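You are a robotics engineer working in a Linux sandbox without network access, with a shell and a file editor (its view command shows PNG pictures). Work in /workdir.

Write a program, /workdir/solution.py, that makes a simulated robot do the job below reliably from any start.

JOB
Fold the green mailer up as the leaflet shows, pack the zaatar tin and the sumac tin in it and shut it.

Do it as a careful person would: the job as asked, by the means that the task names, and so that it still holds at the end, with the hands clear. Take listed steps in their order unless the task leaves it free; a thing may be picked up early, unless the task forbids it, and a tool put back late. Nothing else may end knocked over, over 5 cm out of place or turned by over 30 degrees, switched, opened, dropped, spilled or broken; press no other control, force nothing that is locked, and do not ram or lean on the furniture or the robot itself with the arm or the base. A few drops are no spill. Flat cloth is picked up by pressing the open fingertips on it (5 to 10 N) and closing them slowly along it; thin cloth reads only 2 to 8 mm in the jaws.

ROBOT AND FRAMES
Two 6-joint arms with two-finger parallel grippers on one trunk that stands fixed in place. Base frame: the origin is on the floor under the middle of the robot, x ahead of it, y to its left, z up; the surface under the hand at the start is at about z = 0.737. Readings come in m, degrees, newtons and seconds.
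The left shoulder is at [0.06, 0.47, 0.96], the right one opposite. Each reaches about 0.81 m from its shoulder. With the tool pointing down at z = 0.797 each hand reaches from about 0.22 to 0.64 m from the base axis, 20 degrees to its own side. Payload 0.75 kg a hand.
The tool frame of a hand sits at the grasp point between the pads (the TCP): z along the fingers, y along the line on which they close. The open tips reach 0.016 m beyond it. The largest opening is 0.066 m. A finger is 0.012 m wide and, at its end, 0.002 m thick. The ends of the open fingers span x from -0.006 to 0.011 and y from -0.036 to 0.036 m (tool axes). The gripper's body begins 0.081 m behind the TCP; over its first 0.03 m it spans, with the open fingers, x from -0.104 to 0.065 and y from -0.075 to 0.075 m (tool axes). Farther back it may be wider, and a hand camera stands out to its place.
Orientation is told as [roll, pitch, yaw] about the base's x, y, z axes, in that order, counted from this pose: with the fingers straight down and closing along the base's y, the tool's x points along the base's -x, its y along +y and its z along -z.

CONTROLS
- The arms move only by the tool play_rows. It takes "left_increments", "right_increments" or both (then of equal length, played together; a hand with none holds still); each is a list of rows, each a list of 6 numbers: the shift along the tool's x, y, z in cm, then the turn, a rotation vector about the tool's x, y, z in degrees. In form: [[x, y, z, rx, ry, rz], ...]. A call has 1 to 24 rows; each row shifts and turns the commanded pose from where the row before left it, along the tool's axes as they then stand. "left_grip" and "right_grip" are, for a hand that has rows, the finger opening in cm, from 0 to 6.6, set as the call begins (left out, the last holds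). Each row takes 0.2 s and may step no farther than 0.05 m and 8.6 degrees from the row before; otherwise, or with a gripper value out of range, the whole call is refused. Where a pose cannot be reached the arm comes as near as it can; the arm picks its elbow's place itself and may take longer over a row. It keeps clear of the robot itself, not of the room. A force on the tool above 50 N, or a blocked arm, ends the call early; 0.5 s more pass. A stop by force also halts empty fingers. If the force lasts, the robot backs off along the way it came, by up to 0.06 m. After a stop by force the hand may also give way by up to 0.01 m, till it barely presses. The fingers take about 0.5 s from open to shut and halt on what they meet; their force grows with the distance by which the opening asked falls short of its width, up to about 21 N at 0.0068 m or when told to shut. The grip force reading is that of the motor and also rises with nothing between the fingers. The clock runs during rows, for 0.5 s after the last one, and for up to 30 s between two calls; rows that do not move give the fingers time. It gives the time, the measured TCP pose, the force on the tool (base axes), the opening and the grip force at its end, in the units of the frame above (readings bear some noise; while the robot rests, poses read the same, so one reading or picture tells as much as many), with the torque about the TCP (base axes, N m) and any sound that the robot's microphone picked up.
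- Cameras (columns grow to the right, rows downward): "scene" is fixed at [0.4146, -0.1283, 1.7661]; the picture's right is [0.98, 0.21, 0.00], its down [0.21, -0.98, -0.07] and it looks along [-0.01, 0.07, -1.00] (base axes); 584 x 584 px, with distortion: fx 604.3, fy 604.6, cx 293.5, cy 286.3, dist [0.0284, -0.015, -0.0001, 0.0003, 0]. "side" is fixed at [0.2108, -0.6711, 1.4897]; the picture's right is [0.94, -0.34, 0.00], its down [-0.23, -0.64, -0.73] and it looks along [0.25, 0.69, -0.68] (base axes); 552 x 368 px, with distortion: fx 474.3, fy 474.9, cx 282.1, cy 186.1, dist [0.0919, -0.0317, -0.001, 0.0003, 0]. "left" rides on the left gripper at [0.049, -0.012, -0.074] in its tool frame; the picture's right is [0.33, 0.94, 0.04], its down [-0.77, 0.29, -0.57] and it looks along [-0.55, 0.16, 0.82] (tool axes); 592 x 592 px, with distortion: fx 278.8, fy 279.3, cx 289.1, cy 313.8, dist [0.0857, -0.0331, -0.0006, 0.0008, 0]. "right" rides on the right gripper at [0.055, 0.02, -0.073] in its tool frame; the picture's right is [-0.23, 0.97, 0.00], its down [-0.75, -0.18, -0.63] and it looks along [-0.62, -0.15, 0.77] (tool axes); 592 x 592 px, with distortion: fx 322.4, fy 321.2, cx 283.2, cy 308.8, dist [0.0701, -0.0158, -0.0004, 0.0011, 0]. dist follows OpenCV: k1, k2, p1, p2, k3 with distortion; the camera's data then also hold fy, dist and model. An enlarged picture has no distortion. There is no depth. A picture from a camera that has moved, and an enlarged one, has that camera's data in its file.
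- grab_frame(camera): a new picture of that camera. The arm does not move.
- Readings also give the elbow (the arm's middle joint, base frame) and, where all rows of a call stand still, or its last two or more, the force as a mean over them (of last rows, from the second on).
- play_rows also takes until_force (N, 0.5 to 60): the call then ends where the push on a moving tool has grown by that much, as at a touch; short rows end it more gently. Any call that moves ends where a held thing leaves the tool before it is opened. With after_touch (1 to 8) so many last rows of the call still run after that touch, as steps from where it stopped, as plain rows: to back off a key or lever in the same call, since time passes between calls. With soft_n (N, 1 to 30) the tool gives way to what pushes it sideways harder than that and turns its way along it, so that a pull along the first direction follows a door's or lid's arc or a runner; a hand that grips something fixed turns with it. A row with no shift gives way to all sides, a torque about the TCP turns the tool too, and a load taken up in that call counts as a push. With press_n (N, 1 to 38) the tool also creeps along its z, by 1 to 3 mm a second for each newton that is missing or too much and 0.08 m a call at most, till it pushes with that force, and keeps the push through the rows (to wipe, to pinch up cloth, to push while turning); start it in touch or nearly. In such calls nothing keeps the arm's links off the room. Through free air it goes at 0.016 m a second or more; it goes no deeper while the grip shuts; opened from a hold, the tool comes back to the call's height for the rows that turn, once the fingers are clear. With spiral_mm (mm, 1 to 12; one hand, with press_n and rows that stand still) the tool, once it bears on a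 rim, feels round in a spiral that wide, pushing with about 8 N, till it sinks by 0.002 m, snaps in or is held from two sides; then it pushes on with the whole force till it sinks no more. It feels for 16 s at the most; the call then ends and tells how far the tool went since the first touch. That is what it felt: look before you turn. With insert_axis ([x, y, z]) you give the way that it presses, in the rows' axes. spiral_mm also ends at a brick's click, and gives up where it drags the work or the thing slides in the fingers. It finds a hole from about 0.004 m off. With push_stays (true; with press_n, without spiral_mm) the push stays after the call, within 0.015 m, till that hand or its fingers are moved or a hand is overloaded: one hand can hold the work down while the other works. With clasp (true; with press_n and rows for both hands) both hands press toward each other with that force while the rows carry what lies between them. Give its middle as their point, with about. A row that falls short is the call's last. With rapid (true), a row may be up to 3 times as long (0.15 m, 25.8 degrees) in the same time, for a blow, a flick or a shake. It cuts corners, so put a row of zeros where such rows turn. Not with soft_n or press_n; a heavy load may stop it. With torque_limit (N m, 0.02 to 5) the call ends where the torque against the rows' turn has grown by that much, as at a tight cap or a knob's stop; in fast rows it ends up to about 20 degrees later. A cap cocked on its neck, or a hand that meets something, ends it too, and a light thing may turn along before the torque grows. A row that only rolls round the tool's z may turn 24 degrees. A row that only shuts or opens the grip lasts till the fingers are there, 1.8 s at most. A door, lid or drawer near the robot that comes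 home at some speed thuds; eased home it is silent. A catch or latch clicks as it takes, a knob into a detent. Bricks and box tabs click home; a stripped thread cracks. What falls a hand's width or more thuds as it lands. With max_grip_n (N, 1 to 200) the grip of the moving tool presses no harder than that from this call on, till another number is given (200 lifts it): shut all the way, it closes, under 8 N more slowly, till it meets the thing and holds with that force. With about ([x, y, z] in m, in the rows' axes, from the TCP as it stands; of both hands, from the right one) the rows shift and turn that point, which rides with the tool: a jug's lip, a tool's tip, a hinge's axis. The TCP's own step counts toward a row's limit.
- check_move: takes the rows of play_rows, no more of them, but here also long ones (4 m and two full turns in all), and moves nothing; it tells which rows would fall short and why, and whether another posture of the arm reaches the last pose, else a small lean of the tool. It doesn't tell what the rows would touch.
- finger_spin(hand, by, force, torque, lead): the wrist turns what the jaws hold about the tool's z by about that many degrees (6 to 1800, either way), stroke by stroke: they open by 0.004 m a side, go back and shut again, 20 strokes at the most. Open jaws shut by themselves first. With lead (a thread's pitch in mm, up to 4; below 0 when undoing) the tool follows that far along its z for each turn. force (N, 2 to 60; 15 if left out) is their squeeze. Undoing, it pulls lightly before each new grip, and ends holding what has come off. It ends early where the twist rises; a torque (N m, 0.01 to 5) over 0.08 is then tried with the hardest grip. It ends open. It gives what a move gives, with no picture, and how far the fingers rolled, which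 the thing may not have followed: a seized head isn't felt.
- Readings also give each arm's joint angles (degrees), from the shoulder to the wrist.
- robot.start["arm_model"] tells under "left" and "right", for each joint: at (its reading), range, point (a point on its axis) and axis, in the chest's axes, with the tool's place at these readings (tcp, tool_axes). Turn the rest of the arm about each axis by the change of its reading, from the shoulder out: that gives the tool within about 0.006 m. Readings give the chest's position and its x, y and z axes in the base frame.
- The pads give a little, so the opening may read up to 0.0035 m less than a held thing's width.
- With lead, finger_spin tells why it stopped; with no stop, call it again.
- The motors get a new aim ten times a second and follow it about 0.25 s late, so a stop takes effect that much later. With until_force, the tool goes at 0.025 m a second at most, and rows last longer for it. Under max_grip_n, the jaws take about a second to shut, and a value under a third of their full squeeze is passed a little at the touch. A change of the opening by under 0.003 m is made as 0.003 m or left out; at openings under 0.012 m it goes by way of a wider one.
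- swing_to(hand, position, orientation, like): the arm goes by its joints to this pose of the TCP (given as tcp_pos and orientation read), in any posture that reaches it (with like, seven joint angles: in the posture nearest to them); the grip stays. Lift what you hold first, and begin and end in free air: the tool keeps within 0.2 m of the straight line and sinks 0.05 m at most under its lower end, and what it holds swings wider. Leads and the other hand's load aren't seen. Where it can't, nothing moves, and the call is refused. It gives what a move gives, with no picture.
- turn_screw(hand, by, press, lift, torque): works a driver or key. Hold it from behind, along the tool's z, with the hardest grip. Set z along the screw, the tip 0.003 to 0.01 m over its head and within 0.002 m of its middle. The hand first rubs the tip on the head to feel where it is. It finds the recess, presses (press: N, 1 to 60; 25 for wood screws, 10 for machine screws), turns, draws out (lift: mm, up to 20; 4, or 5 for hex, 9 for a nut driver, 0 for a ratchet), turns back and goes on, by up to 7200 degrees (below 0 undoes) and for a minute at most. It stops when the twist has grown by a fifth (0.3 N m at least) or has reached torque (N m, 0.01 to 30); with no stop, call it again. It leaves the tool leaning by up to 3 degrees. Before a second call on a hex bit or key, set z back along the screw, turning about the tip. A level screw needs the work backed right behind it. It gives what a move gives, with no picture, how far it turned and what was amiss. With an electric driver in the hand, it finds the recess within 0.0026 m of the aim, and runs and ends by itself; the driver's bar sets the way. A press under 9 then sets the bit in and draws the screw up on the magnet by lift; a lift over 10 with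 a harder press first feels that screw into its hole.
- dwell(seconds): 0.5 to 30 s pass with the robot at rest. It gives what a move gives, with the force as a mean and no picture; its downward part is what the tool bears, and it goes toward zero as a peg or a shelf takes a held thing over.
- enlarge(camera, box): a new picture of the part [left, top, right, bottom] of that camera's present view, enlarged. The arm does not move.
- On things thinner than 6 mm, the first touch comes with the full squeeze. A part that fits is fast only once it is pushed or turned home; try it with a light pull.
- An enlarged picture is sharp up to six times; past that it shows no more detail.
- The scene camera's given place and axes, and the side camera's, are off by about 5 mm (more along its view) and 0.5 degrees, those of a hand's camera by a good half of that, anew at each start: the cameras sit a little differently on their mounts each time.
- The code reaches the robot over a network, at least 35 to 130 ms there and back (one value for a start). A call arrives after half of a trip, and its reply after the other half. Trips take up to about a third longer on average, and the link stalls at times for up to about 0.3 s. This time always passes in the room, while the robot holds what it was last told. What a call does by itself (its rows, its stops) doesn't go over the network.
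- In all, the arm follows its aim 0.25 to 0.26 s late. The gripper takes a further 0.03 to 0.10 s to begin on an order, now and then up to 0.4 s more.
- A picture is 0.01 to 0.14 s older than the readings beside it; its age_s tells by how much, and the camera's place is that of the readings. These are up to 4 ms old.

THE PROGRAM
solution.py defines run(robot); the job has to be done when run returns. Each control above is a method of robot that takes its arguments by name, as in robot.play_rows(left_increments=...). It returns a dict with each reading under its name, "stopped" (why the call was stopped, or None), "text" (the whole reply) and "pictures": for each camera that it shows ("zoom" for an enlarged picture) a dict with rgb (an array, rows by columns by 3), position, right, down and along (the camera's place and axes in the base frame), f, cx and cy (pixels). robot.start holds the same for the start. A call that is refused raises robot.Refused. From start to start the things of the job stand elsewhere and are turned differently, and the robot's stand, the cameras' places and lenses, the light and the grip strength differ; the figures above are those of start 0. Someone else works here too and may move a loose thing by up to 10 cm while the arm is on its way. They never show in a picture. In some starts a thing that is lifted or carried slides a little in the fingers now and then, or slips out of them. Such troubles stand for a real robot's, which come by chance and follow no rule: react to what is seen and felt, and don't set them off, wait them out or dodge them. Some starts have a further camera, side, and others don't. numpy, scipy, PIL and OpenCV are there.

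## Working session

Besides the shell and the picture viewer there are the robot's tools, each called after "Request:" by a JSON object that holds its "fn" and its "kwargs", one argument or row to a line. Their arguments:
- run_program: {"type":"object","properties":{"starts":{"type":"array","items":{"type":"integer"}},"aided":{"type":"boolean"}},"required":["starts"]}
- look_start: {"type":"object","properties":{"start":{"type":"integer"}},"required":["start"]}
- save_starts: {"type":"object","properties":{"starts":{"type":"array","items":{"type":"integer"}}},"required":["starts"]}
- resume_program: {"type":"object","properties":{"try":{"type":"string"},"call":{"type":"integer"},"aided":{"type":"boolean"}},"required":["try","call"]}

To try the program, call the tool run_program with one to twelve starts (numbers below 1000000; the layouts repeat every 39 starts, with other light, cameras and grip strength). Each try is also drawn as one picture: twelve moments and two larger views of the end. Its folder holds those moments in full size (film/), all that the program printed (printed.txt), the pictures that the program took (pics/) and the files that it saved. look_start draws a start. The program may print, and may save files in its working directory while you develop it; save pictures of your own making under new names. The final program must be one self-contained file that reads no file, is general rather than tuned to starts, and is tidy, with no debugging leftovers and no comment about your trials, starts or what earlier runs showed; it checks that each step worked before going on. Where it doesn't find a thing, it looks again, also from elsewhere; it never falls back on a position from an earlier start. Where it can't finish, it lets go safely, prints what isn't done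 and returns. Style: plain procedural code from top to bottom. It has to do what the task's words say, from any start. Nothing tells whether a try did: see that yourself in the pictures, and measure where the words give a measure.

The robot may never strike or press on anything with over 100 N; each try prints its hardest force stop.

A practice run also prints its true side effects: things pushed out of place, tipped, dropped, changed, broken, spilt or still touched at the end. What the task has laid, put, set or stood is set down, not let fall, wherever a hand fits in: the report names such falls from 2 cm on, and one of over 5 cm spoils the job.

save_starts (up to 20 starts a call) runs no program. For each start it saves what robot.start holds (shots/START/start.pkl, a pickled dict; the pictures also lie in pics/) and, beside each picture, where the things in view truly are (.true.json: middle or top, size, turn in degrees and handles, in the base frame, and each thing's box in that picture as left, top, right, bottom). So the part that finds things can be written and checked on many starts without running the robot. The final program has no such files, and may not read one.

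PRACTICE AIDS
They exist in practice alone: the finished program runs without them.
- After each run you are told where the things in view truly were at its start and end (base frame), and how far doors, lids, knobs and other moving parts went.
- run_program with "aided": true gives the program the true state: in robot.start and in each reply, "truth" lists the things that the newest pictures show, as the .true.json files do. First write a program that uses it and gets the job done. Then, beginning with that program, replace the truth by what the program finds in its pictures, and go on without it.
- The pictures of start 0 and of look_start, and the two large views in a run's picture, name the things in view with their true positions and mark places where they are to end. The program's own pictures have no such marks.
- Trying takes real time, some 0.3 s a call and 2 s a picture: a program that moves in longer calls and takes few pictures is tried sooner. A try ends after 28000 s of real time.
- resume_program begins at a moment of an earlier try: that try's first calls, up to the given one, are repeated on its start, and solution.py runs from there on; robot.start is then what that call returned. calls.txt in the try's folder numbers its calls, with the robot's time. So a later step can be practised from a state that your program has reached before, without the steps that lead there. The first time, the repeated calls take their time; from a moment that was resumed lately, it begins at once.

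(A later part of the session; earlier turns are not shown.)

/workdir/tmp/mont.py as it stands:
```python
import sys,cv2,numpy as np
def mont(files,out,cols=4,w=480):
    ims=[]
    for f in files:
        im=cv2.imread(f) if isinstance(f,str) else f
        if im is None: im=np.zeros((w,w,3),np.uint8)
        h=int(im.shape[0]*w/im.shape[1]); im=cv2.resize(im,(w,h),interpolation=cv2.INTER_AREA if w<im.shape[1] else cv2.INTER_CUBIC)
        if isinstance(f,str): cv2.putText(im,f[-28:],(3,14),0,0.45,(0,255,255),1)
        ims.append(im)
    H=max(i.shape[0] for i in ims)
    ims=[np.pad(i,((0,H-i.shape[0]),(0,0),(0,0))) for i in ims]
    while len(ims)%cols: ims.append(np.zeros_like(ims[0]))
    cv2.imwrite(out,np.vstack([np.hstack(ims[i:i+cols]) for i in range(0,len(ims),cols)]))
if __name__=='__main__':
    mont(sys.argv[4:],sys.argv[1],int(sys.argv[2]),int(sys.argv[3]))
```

View /workdir/tmp/m.png

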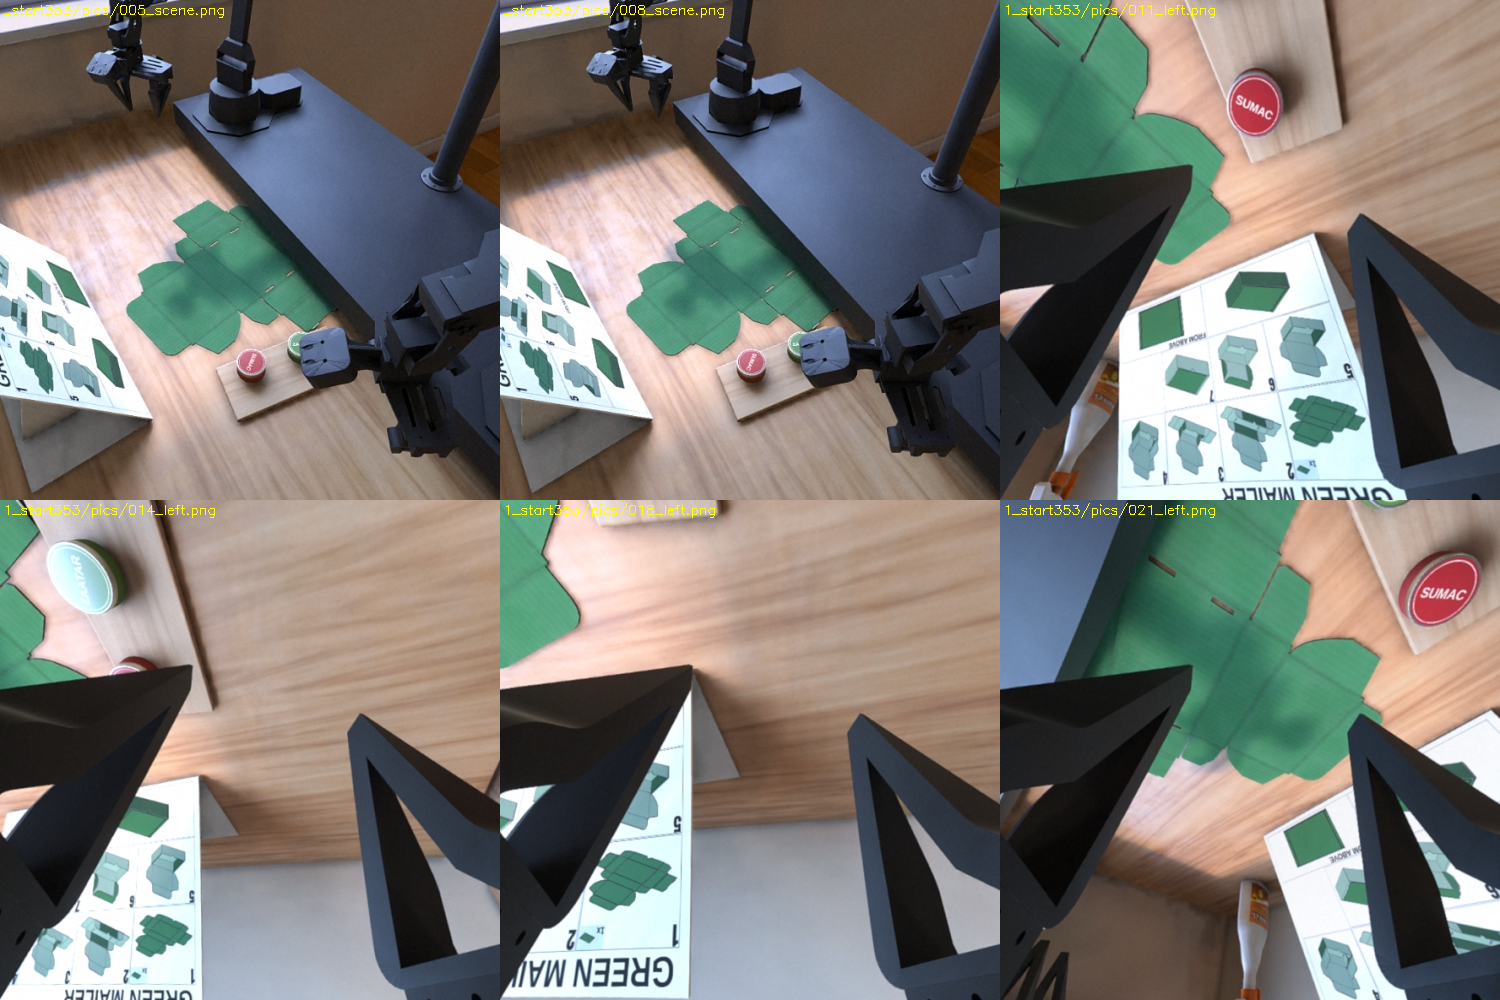

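```bash
cd /workdir && cat src/d_job.py
```

```text
# ---------------------------------------------------------------- getting ready

def park(*sides):
    move({side: np.linalg.inv(S["box"]) @ mirrored(tool((330, 380, 960), 0, 0, -30), side) for side in sides}, 45)
    for side in sides:
        pin(side)


def from_shoulder(side, point, least=8, spin=None, height=110):
    """A pose with the tips at point (mailer's frame) that leans no more than it must to be reached from that height."""
    for toward in azimuth(apply(np.linalg.inv(S["box"]), shoulder(side)) - point) + side * np.arange(0, 81, 20):
        for lean in sorted(range(-28, 45, 4), key=lambda lean: abs(lean - least)):
            T = tool(point, lean, toward, toward + 180 if spin is None else spin)
            if all(in_reach(side, S["box"] @ shifted(near, out * cos(toward), out * sin(toward), z))
                   for near, z in ((T, -25), (T, 100), (back_off(T, height), 0)) for out in (-15, 15)):
                return T
    raise Failed(f"the {HAND[side]} arm does not reach")


def look_down(point, height, spin=None):
    """A picture of the left hand's camera with the tips that high over a point (base frame)."""
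    point = apply(np.linalg.inv(S["box"]), point)
    move({1: back_off(from_shoulder(1, point + (0, 0, 30), 0, spin, height - 30), height - 30)}, 45, {1: 66}, rest=2)
    return hand_picture(1)


def in_mailer(point):
    return bool(S["locked"]) and (abs(apply(np.linalg.inv(S["box"]), point)[:2]) < (59, 90)).all()


def tin_top(x, y):
    """The top of a tin that stands at this place: on the board, in the mailer or on the table."""
    point = np.array([x, y, S["table"] + TIN])
    if "board" not in S or (abs(apply(np.linalg.inv(S["board"]), point)[:2]) < S["board size"] / 2).all():
        return point + (0, 0, BOARD)
    return point + (0, 0, CARD * in_mailer(point))


def find_tin(name):
    """Looks for a tin where it was last seen, then in the whole room, then from other places; ends close over it."""
    for place in (S["tins"].get(name), "scene", (380, 170), (330, 320), (500, 250), (280, 60)):
        if isinstance(place, str):
            park(1)
            found = seek_tin(room_picture(place), name, tin_top(380, 150), 300)
        elif place is not None:
            found = seek_tin(look_down(tin_top(*place[:2]), 160), name, tin_top(*place[:2]), 180)
        if place is not None and found is not None:
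            if not in_mailer(found):
                found = seek_tin(look_down(found, 70), name, tin_top(*found[:2]), 130)
            if found is not None:
                S["tins"][name] = found
                return found
    raise Failed(f"the {name} tin is not to be seen")


def board_pictures(places):
    """Pictures of these places, one after the other: from the room, then from the left hand."""
    park(1)
    yield room_picture()
    for (height, turn), ends in product(((180, 0), (210, 30), (210, -30)), places):
        spin = (azimuth(ends[1] - ends[0]) + 50) % 180 - 140 + turn
        yield look_down(np.mean(ends, 0) - rot("z", spin)[:, 0] * 20, height, spin)


def find_board(places):
    """Notes the board's pose and size. Each of the places where it may lie is a pair of points along it."""
    for picture in board_pictures(places):
        tins = [seek_tin(picture, name, top, 40) for name, top in S["tins"].items()]
        if any(top is None for top in tins):
            continue
        picture["smooth"][hands_mask(picture, tins) > 0] = np.nan
        found = [seek_board(picture, [(*end[:2], S["table"] + BOARD) for end in tins or ends]) for ends in places]
        board, size, score = max(found, key=lambda fit: fit[2])
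        log('board',picture.get('side',0),board[:2,3],round(heading(board)),size,round(score,2))  # DEV
        if score > (0.45 if tins and "side" in picture else 0.6):
            S.setdefault("first sight", (picture.get("stance"), picture["pose"], board))
            # The close looks at the tins tell better where things lie for the arm than a look from this high.
            error = np.mean(tins, 0) - np.mean(places[0], 0) if tins else np.zeros(3)
            S["board"], S["board size"] = pose(-error) @ board, size
            return
    raise Failed("the board is not to be seen")


def board_home():
    """Where the board lay at first, by what has since been learnt of the camera that saw it."""
    stance, camera, board = S["first sight"]
    return (camera_pose(stance) @ np.linalg.inv(camera) if stance else S["mount"].get("scene", pose())) @ board


def right_edge(board):
    return board[1, 3] - abs(board[1, :2]) @ S["board size"] / 2


def press_and_slide(paths, newtons, gap=0):
    """The fingertips come down at the beginning of these paths and draw along what lies there."""
    move({side: shifted(path[0], z=110) for side, path in paths.items()}, 45, dict.fromkeys(paths, gap), rest=0)
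    move({side: shifted(path[0], z=25) for side, path in paths.items()}, rest=0)
    found = touch_down({side: shifted(path[0], z=4) for side, path in paths.items()}, min(22, 2 * newtons + 4))
    slide({side: [pose((found[side] - path[0])[:3, 3]) @ T for T in path] for side, path in paths.items()}, newtons)
    show('slid', paths)  # DEV
    lift_off(paths, 110)


def feel_table(x, y):
    """Feels for the table at this place and notes its height. Tells whether it is there."""
    T = from_shoulder(1, np.array([x, y, S["table"]]))
    move({1: [shifted(T, z=110), shifted(T, z=28)]}, 35, {1: 0})
    heights = []
    for z in range(24, -28, -2):
        move({1: shifted(T, z=z)}, rest=0)
        heights.append(here(1)[2, 3])
        there = len(heights) > 2 and heights[-3] - heights[-1] < 1.3
        if there:
            S["table"] = heights[-1]
            break
    log('table',np.round(heights[-4:],1),there)  # DEV
    lift_off([1], 110)
    return there


def board_weight():
    """The middle of the weight of the board and the tins on it."""
    return np.mean([S["board"][:3, 3]] * 2 + list(S["tins"].values()), 0)


def drag_board(way):
    """Slides the board by a free spot near its middle, but off its left end, which may jut over the table's edge."""
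    spots = np.mgrid[-120:121:3, -60:61:3, :1].reshape(3, -1).T
    margin, spots = (S["board size"] / 2 - abs(spots[:, :2])).min(1), apply(S["board"], spots)
    room = np.min([margin] + [np.linalg.norm((spots - top)[:, :2], axis=1) - 36 for top in S["tins"].values()], 0)
    x, y = (spots - board_weight()).T[:2]
    near_trunk = np.maximum(280 - spots[:, 0] - min(way[0], 0), 0)
    spot = spots[np.argmax(np.minimum(room, 16) - np.hypot(x, y / 2) / 8 - np.maximum(y, 0) / 3 - near_trunk / 5)]
    spin = azimuth(spot + way / 2 - shoulder(1))
    path = [from_shoulder(1, spot + way * part, 8, spin) for part in np.linspace(0, 1, 6)]
    press_and_slide({1: path}, 20 if S["tins"] else 13)
    return way


def push_board(way, turn=0):
    """Pushes the board with two fingers against the edge that suits this way, or drags it where they can't get there.

    Gives the way that it has gone.
    """
    quarters = round((azimuth(way) - heading(S["board"])) / 90)
    frame = S["board"] @ level((0, 0, -BOARD, 90 * quarters))
    far = np.linalg.norm(way) if S["tins"] else way @ frame[:3, 0]
    turn = np.clip(turn, -far / 8, far / 8)
    behind = -S["board size"][quarters % 2] / 2 - 8, apply(np.linalg.inv(frame), board_weight())[1], 0
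    frames = [frame @ pose((-18, 0, 0))]
    frames += [frame @ level((*rot("z", turn * part / 2)[:, 0] * far * part, turn * part)) for part in np.linspace(0, 1, 6)]
    for lean, spin in product(sorted(range(-22, 23, 4), key=lambda lean: abs(lean - (15 if S["tins"] else -7))), (0, 180)):
        path = [T @ tool(behind, lean, 180, spin) for T in frames]
        reached = all(in_reach(1, shifted(T, z=z)) for T in path for z in (-15, 110))
        if reached and path[0][0, 3] < FAR - 70 and np.ptp([inverse(1, T)[5] for T in path]) < 180:
            break
    else:
        return drag_board(way)
    log('push',way,quarters,lean,spin)  # DEV
    if S["tins"]:  # the arm is not trued yet and feels its way along the table
        press_and_slide({1: path}, 7, 56)
    else:  # the tips begin high, as they may have to pass the table's rim
        work(1, [shifted(path[0], z=110), shifted(path[0], z=25)], 40, 66, rest=0)
        work(1, [shifted(T, z=z) for T, z in zip(path, (6, 6, 5, 4, 3, 3, 3))], 10, force=frame[:3, 0])
        lift_off([1], 110)
    return (frames[-1] - frame)[:3, 3]


def clear_board(limit):
    """Slides the board, with the tins on it, to the left till it lies beyond y = limit or as far as the table goes.

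    Gives the y up to which the table is then free.
    """
    S["box"] = pose()
    for slides in range(5):
        tins = np.array([find_tin(name) for name in TINS])
        find_board([tins])
        middle = board_weight()
        way = np.array([np.clip(middle[0], 330, 430) - middle[0], limit + 10 - right_edge(S["board"]), 0])
        while not slides and way[1] > 100 and not feel_table(*(middle + way + (0, 50, 0))[:2]):
            limit, way[1] = limit - 25, way[1] - 25
        if way[1] < 12 and way[0] < 40:
            return limit
        gone = push_board(way * (0, 1, 0)) if slides and way[1] >= 12 else drag_board(np.maximum(way, (-np.inf, 0, 0)))
        S["tins"] = {name: top + gone for name, top in S["tins"].items()}
    raise Failed("the board does not slide aside")


def find_blank():
    park(*HAND)
    for name in ("scene", "side", "scene"):
        if name in S["robot"].start["pictures"]:
            box, score = seek_blank(room_picture(name), S["table"] + CARD / 2)
            log('blank',box[:2,3],round(heading(box)),round(score,2))  # DEV
            if score > 0.5:
                return box
    raise Failed("the mailer is not to be seen")


def drag_blank(goal):
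    """The hands press on flat parts of the blank and slide it to goal (base frame), or one of them toward it."""
    way = difference(S["box"], goal)

    def path(side, spots, way):
        for x, y in spots:
            points = [apply(twist(way * part), (x, y * side, CARD / 2)) for part in np.linspace(0, 1, 6)]
            placed = apply(S["box"], points)
            if placed[:, 0].min() > 285 and np.linalg.norm((placed - shoulder(side))[:, :2], axis=1).max() < 660:
                return [from_shoulder(side, point) for point in points]
        return None

    paths = {side: path(side, ((0, 150), (15, 175), (175, 80), (30, 180), (85, 110)), way) for side in HAND}
    if not all(paths.values()):
        side, way = (1 if S["box"][1, 3] > 0 else -1), way * (0.7, 0.7, 0, 0, 0, 0)
        paths = {side: path(side, ((85, 0), (170, 0)), way)}
    if not all(paths.values()):
        raise Failed("the blank is out of reach")
    press_and_slide(paths, 12)
    S["box"] = S["box"] @ twist(way)


def close_to(goal, shift, turn):
    way = difference(S["box"], goal)
    return np.linalg.norm(way[:2]) < shift and abs(way[5]) < turn


def make_room():
    """Brings the blank to where both hands reach all of it."""
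    free = clear_board(min(-35, find_blank()[1, 3] + 245) + 238)
    goal = level((308, free - 238, S["table"] + CARD / 2, 0))
    for _ in range(5):
        S["box"] = find_blank()
        if close_to(goal, 14, 6):
            return
        drag_blank(goal)
    raise Failed("the blank does not slide to its place")


def calibrate():
    """Each hand looks at the flat blank in many postures; from that the arms and cameras are trued."""
    views = []
    for side in HAND:
        for lean, toward, spin in ((15, 120, -58), (35, 90, -100), (25, 90, -155), (5, 120, -188), (20, 180, -130),
                                   (20, -90, -90), (20, -90, 0), (5, 120, 72), (35, 90, 90), (40, 90, 0)):
            T = tool((35, 115 if toward < 0 else 50, 0), lean, toward, spin) @ pose((20, 0, -170))
            move({side: mirrored(T, side)}, 45, grip={side: 66}, rest=2)
            picture = hand_picture(side)
            camera, information, count = fit_camera(picture, S["box"], (45, 30, 20, 12, 6, 3, 3))
            S.setdefault('dbg',[]).append((picture,S['moving'][side].copy(),count,side,camera))  # DEV
            if count > 50:
                seen = np.linalg.inv(S["box"]) @ camera
                views.append(dict(side=side, stance=picture["stance"], seen=seen, information=information))
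                views[-1]['moving']=S['moving'][side].copy()  # DEV
        park(side)
    check(all(sum(view["side"] == side for view in views) > 6 for side in HAND), "the blank is not seen well")
    misfit = solve_calibration(views)
    log('cal',round(misfit,2),len(views),min(d[2] for d in S['dbg']),S['offsets'],S['mount']);S['views']=views;S.pop('dbg')  # DEV
    check(misfit < 2, "the views of the blank do not agree")
    S["table"] = S["box"][2, 3] - CARD / 2
    seen, score = seek_blank(room_picture(), S["box"][2, 3])
    if score > 0.5:
        S["mount"]["scene"] = S["box"] @ np.linalg.inv(seen)
```

```bash
cd /workdir && sed -n 1,95p src/f_shut.py; ls runs/121_start345/pics | grep png | tail -45 | tr '\n' ' '
```

```text
# ---------------------------------------------------------------- packing and shutting

def carry(side, goal):
    """The hand that holds the mailer slides it to goal (base frame)."""
    way = difference(S["box"], goal)
    move({side: [twist(way * part) @ aimed(side) for part in np.linspace(0, 1, 5)]}, 12, force={side: (0, 0, -2)})
    S["box"] = goal


def grasping(top, turn=0):
    """The left hand round a tin whose top is there (mailer's frame)."""
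    return level((*top, turn)) @ tool((2, 0, -17), 15, 180, 180)


def take_tin(name):
    """Grips a tin where its neighbour and the trunk leave room. Gives the hand's pose."""
    top, other = (apply(np.linalg.inv(S["box"]), S["tins"][which]) for which in (name, TINS[name == TINS[0]]))

    def ease(turn):
        T = grasping(top, turn)
        fingers = apply(T, [(x, y, -12) for x in (-10, 10) for y in (-40, 40)])
        room = min(np.linalg.norm((fingers - other)[:, :2], axis=1).min() - 29, 20)
        return room - abs(turn - 60) / 20 - 100 * (not all(in_reach(1, S["box"] @ shifted(T, z=z)) for z in (0, 70)))

    turn = max(range(0, 281, 10), key=ease)
    work(1, [shifted(grasping(top, turn), z=z) for z in (70, 45)], 35, 66, rest=2)
    seen = ring_middle(hand_picture(1), S["tins"][name])
    log('tin', name, turn, None if seen is None else seen - S["tins"][name])  # DEV
    check(seen is not None and np.linalg.norm(seen - S["tins"][name]) < 8, f"the {name} tin has been moved")
    pick = grasping(apply(np.linalg.inv(S["box"]), seen), turn)
    work(1, [shifted(pick, z=38), shifted(pick, z=26)], 6)
    show('above', [1])  # DEV
    pick = shifted(pick, *0.7 * (aimed(1) - here(1))[:2, 3])
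    work(1, shifted(pick, z=6), 6)
    show('at', [1])  # DEV
    check(here(1)[2, 3] < pick[2, 3] + 12, f"a finger has come down on the {name} tin")
    work(1, pick, 6)
    work(1, pick, grip=0, rest=4)
    show(('grip', opening(1)), [1])  # DEV
    check(opening(1) > 42, f"the fingers missed the {name} tin")
    return pick


def set_tin_down(place):
    work(1, shifted(place, z=8), 6, rest=0)
    down = touch_down({1: shifted(place, z=2)}, 8)[1]
    show(('down', opening(1)), [1])  # DEV
    check(opening(1) > 42, "the tin slipped out of the fingers")
    work(1, down, grip=min(66, opening(1) + 9), rest=3)
    work(1, [back_off(down, 25), back_off(down, 110)], 12, rest=2)


def pack_tin(name):
    """Takes a tin from where it stands, carries it low and sets it down in the mailer's free half."""
    other = S["tins"][TINS[name == TINS[0]]]
    taken = apply(np.linalg.inv(S["box"]), other)[1] if in_mailer(other) else 33
    top = np.array([6, np.clip(taken - np.copysign(70, taken), -48, 48), CARD / 2 + TIN])
    pick, place = take_tin(name), grasping(top)
    beside = shifted(place, -25, 150 - top[1])
    past_wing = [shifted(pick, z=40), shifted(beside, 0, np.clip(pick[1, 3] - 150, 0, 110), 45)]
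    try:
        work(1, past_wing + [shifted(beside, z=45)], 20, rest=0)
        check(opening(1) > 42, "the tin slipped out of the fingers")
        work(1, [shifted(beside, 0, -10, 74), shifted(place, -20, 40 - top[1], 74), shifted(place, -4, 0, 30)], 20)
    except Failed:
        if opening(1) > 42:
            work(1, [shifted(T, z=30) for T in (here(1), *past_wing[::-1], pick)], 20)
            set_tin_down(pick)
        raise
    show(('over', opening(1)), [1])  # DEV
    S["tins"][name] = apply(S["box"], top)
    set_tin_down(place)
    seen = ring_middle(hand_picture(1), S["tins"][name])
    log('set', None if seen is None else seen - S["tins"][name])  # DEV
    check(seen is not None, f"the {name} tin does not stand where it was set down")


def fold_wings():
    """Both hands fold the wings in, and lower the lid till the side walls keep them.

    The right hand keeps its wing pinched and carries the lid; the left one makes room and only leans a pad on its wing.
    """
    name, angles = ("wing", 1), dict(S["angles"])

    def at(side, wing, lid=0, rise=None, gap=CARD):
        hinge, slant = crease(name, {**angles, "lid": lid}), -62 if side > 0 else -78
        return mirrored(pad(hinge, wing, (28, -82, -CARD / 2), rise or wing, slant, gap) @ pose((6, 0, 0)), side)

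    def leaning(lid):
        return shifted(at(1, 98, rise=42, gap=22), *(at(1, 98, lid) - at(1, 98))[:3, 3])

    start = {side: angles["wing", side] for side in HAND}
    for distances, step, grip, rest in (((90, 35), 35, 38, 0), ((0,), 8, 38, 1), ((0,), 8, 0, 4)):
        move({side: [back_off(at(side, start[side], angles["lid"]), d) for d in distances] for side in HAND},
             step, dict.fromkeys(HAND, grip), rest=rest)
253_right.png 280_right.png 296_right.png 327_left.png 330_right.png 355_right.png 373_right.png 399_right.png 424_right.png 450_left.png 460_left.png 470_left.png 480_left.png 502_right.png 515_right.png 518_right.png 528_right.png 537_right.png 547_right.png 550_right.png 576_right.png 592_right.png 595_right.png 617_left.png 636_right.png 656_right.png 659_right.png 695_right.png 698_right.png 704_left.png 717_left.png 743_left.png 768_left.png 794_left.png 821_left.png 849_left.png 856_left.png 859_left.png 862_right.png 866_right.png 879_left.png 904_left.png 930_left.png 962_left.png 989_left.png 
```

```bash
cd /workdir && ls runs/121_start345/pics | grep png | sort -n | tr '\n' ' ' | sed 's/.png//g'; echo; tail -3 runs/121_start345/calls.txt | cut -c1-200; sed -n 1,400p src/dev.py | cut -c1-220
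```

```text
000_left 000_right 000_scene 000_side 005_scene 008_scene 011_left 015_scene 018_left 022_scene 086_left 089_left 093_left 096_left 099_scene 102_left 106_scene 138_scene 168_scene 171_left 175_left 178_left 181_left 185_left 188_left 192_left 195_left 198_left 202_left 207_right 211_right 214_right 217_right 221_right 224_right 227_right 231_right 234_right 237_right 241_scene 253_right 280_right 296_right 327_left 330_right 355_right 373_right 399_right 424_right 450_left 460_left 470_left 480_left 502_right 515_right 518_right 528_right 537_right 547_right 550_right 576_right 592_right 595_right 617_left 636_right 656_right 659_right 695_right 698_right 704_left 717_left 743_left 768_left 794_left 821_left 849_left 856_left 859_left 862_right 866_right 879_left 904_left 930_left 962_left 989_left 1019_left 1026_left 1029_left 1032_right 1035_right 1048_left 1074_left 1099_left 1125_left 1150_left 1179_left 1187_left 1190_left 1193_right 1196_right 1209_left 1238_left 1266_left 1307_left 1325_left 1328_left 1331_left 1348_left 1351_left 1392_left 1395_left 1398_left 1412_right 1419_left 1422_left 1425_left 1428_left 1453_left 1457_left 1462_left 1465_left 1468_left 1471_left 1498_left 1501_left 1504_right 1507_left 1549_right 1552_right 1575_right 1578_right 1581_left 1584_left 1608_left 1611_left 1628_right 1633_scene 1636_left 1639_left 1642_left 1645_left 1648_left 1652_left 1655_left 1658_left 1661_left 1664_left 1667_left 1670_left 1674_left 1677_left 1680_left 1683_left 1686_left 1689_left 1692_left 1696_left 1699_left 1702_left 1705_left 1708_left 1711_scene 1714_left 1717_left 1720_left 1723_left 1726_left 1729_left 1733_left 1736_left 1739_left 1742_left 1745_left 1748_left 1751_left 1754_left 1758_left 1761_left 1764_left 1767_left 1770_left 1773_left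 1776_left 1779_left 1783_left 1786_left 1789_scene 1792_left 1795_left 1798_left 1801_left 1804_left 1807_left 1810_left 1813_left 1817_left 1820_left 1823_left 1826_left 1829_left 1832_left 1835_left 1838_left 1841_left 1845_left 1848_left 1851_left 1854_left 1857_left 1860_left 1863_left 1866_scene 1869_left 1872_left 1875_left 1878_left 1881_left 1884_left 1887_left 1890_left 1893_left 1897_left 1900_left 1903_left 1906_left 1909_left 1912_left 1915_left 1918_left 1921_left 1924_left 1928_left 1931_left 1934_left 1937_left 1940_left 
1862 3358.1 s check_move
1863 3359.3 s play_rows
1864 3359.4 s grab_frame
import os;os.environ.update(OMP_NUM_THREADS="1");cv2.setNumThreads(1)
import pickle
np.set_printoptions(suppress=True,precision=1,linewidth=200)
TN={'front':'front wall','back':'back wall','lid':'lid','tuck':'tuck flap'}
for g,n in HAND.items():
    TN.update({('outer',g):n+' outer wall',('top',g):n+' wall top',('inner',g):n+' inner wall',('front ear',g):n+' front ear',('back ear',g):n+' back ear',('wing',g):n+' lid wing'})
def short(k): return k if isinstance(k,str) else k[0].replace('front ','f').replace('back ','b')+'.LR'[k[1]]
def truth(r=None): return {t['name'].replace('green mailer','').strip():t for t in (r or S['reply']).get('truth',[])}
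def true_box(r=None):
    T=truth(r);m=T[''];return level((*(np.array(m['centre'])*1000),m['yaw']+90))
def show(tag,hs=(),r=None):
    T=TR;m=truth(r).get('');A=S.setdefault('true',{});ch=[]
    for k,v in TN.items():
        if v in T and abs(T[v]['now']-A.get(k,0))>0.9: ch.append(f"{short(k)}={T[v]['now']:.0f}");A[k]=T[v]['now']
    b=''
    if m:
        d=difference(S['box'],true_box(r))[[0,1,2,5]].round().astype(int).tolist()+[m['tilt']]
        if d!=S.get('lastd'): b='box'+str(d).replace(' ','')
        S['lastd']=d
    f=lambda a:str(np.round(a).astype(int).tolist()).replace(' ','')
    log(tag,*['.LR'[g]+'e'+f((here(g)-aimed(g))[:3,3])+'F'+f(S['reply'][HAND[g]+'_wrist_force']) for g in hs],b,*ch,*[l for l in S['reply']['text'].split('\n') if l and not l.startswith(('left','right','chest','t:'))])
TR={};CNT=[0]
class Spy:
    def __init__(s,rb): s.rb=rb;s.start=rb and rb.start;s.Refused=rb and rb.Refused
    def __getattr__(s,n):
        def f(**k):
            r=getattr(s.rb,n)(**k);TR.update({k:dict(v,n=CNT[0]) for k,v in truth(r).items()} if 'truth' in r else {});CNT[0]+=n=='check_move'
            if any(w in r['text'].lower() for w in('click','sound','thud','crack')): log('SOUND',{k:v for k,v in r.items() if 'sound' in k or 'hear' in k})
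            return r
        return f
def save(tag='state'):
    pickle.dump({k:v for k,v in S.items() if k not in('robot',)},open(tag+'.pkl','wb'));log('saved',tag,'t',S['reply']['t'])
def load(robot,run,tag='state'):
    import glob
    S.update(pickle.load(open(f'/workdir/runs/{run}/{tag}.pkl','rb')));S['robot']=Spy(robot)
def snap(name='side',r=170):
    return zoom(name,apply(S['box'],[(x,y,z) for x in(-r*.7,r*.7) for y in(-r,r) for z in(0,r)]))
def tangles():
    T=TR;A=dict(S['angles'])
    for k,v in TN.items():
        if v in T: A[k]=T[v]['now']
    return A
def keep(p,tag):
    n=S['nk']=S.get('nk',0)+1
    pickle.dump(dict(pics=[{k:v for k,v in q.items() if k not in('smooth','card','trust')} for q in p],box=S['box'],angles=dict(S['angles']),tag=tag,true={k:TR[v]['now'] for k,v in TN.items() if v in TR and TR[v]['n']>CN
def tlook(sides,tag=''):
    """aided stand-in for look()"""
    P=[hand_picture(g) for g in sides]+[snap('scene',215)];T=TR
    if S.get('zs'): zshow('',sides[0])
    for k,v in TN.items():
        if v in T: S['angles'][k]=T[v]['now']
    if '' in T:
        tb=level((*(np.array(T['']['centre'])*1000),T['']['yaw']+90))
        if 'toff' not in S: S['toff']=S['box']@np.linalg.inv(tb)
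        d=difference(S['box'],S['toff']@tb);S['box']=S['box']@level((d[0],d[1],0,d[5]))
    print('LOOK',tag,*[f'{short(k)}={v:.0f}' for k,v in S['angles'].items() if abs(v)>1.5 and abs(v-S.get('la',{}).get(k,0))>.9],'' in T and (d[[0,1,5]].round().astype(int).tolist(),T['']['tilt']));S['la']=dict(S['angles
    keep(P,tag)
def zshow(tag,g,cam='side'):
    hs=[g] if g else HAND
    if not S.get('zs'): return show(tag,hs)
    if not S.get('side',1): cam='scene'
    zoom(cam,apply(S['box'],[(x,y*g,z) for x in(-70,70) for y in(70,210) for z in(0,130)] if S['zs']==1 else [(x,y,z) for x in(-80,80) for y in(-110,110) for z in(0,190)]))
    if S['zs']==3: S['robot'].grab_frame(camera=HAND[-g or 1])
    show(tag,hs)
def guard(f):
    import traceback
    try: f()
    except Exception as e: print('EXC',repr(e)[:200],*[f'{t.name}:{t.lineno}' for t in traceback.extract_tb(e.__traceback__)[1:]])
def looked(before,exp,e):
    o=[]
    for k,v in S['angles'].items():
        t=TR.get(TN[k]);t=t['now'] if t and t['n']>=CNT[0]-1 else None
        bad=t is not None and abs(t-v)>3
        if k in exp or abs(v-before[1].get(k,0))>4 or bad: o.append(f'{short(k)}={v:.0f}'+(f'/{t:.0f}' if bad else '?'*(t is None)))
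    d=difference(before[0],S['box'])[[0,1,5]].round().astype(int).tolist();m=TR.get('')
    if m and m['n']>=CNT[0]-1:
        tb=level((*(np.array(m['centre'])*1000),m['yaw']+90));S.setdefault('toff',S['box']@np.linalg.inv(tb));er=difference(S['box'],S['toff']@tb)[[0,1,5]]
        if abs(er).max()>2.5 or m['tilt']: o.append(f"ERR{er}t{m['tilt']}")
    log('L%d'%S['nk'],*o,*([d] if max(map(abs,d))>2 else []),round(e))
def log(*a):
    print(*a,file=open('log.txt','a'))
    if OPT.get('talk'): print(*a)
def failed(step,e):
    import traceback
    a=('FAIL t',S['reply']['t'],str(e)[:110],*[f'{t.name}:{t.lineno}' for t in traceback.extract_tb(e.__traceback__)[1:] if t.name not in('work','move','play','check')])
    print(*a);print(*a,file=open('log.txt','a'));S['angles'] and snap('side' if S.get('side',1) else 'scene')
    S['fails']=S.get('fails',0)+1
    if OPT.get('stop') and S['fails']>=OPT['stop']: raise SystemExit
OPT={}
def stage(robot,n):
    """OPT: run (state to load), first, last, set"""
    if n==0: S['robot']=Spy(robot);S['side']='side' in robot.start.get('pictures',{})
    if n<OPT.get('first',0) or n>OPT.get('last',99): return False
    if n==OPT.get('first',0):
        if 'run' in OPT: load(robot,OPT['run'],OPT.get('tag',f's{n}'))
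        S.update(zs=0,verbose=0,fails=0,fine=None);S.update(OPT.get('set',{}))
    else: save(f's{n}')
    return True
_play=play
def play(commands,grip,**o):
    """S['fine']=(function name, rows): play in pieces and show each"""
    import inspect
    n=S.get('fine')
    if not n or n[0] not in [f.function for f in inspect.stack()]: return _play(commands,grip,**o)
    k=max(map(len,commands.values()))
    if k<n[2]: return _play(commands,grip,**o),show(('p',k,here(n[3])[:3,3].round().astype(int).tolist()),[n[3]])
    for i in range(0,k,n[1]):
        _play({g:c[i:i+n[1]] for g,c in commands.items()},grip,**o)
        zshow((i,here(n[3])[:3,3].round().astype(int).tolist(),(S['command'][n[3]]-read_pose(n[3]))[:3,3].round().astype(int).tolist()),n[3])
def zoom(name,around):
    C=S.setdefault('cameras',{})
    if name not in C: C[name]=S["robot"].grab_frame(camera=name)["pictures"][name]
    whole=C[name];pixels=np.clip(project(whole, around, stated_pose(whole)), 0, whole["rgb"].shape[1::-1])
    return S["robot"].enlarge(camera=name, box=[int(v) for v in (*pixels.min(0), *pixels.max(0))])
```

```bash
cd /workdir && P=runs/121_start345/pics; python tmp/mont.py tmp/m.png 4 400 $P/022_scene.png $P/099_scene.png $P/102_left.png $P/1633_scene.png $P/1636_left.png $P/1639_left.png $P/1661_left.png $P/1686_left.png $P/704_left.png $P/717_left.png $P/849_left.png $P/1266_left.png
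```

```text
(no output)
```

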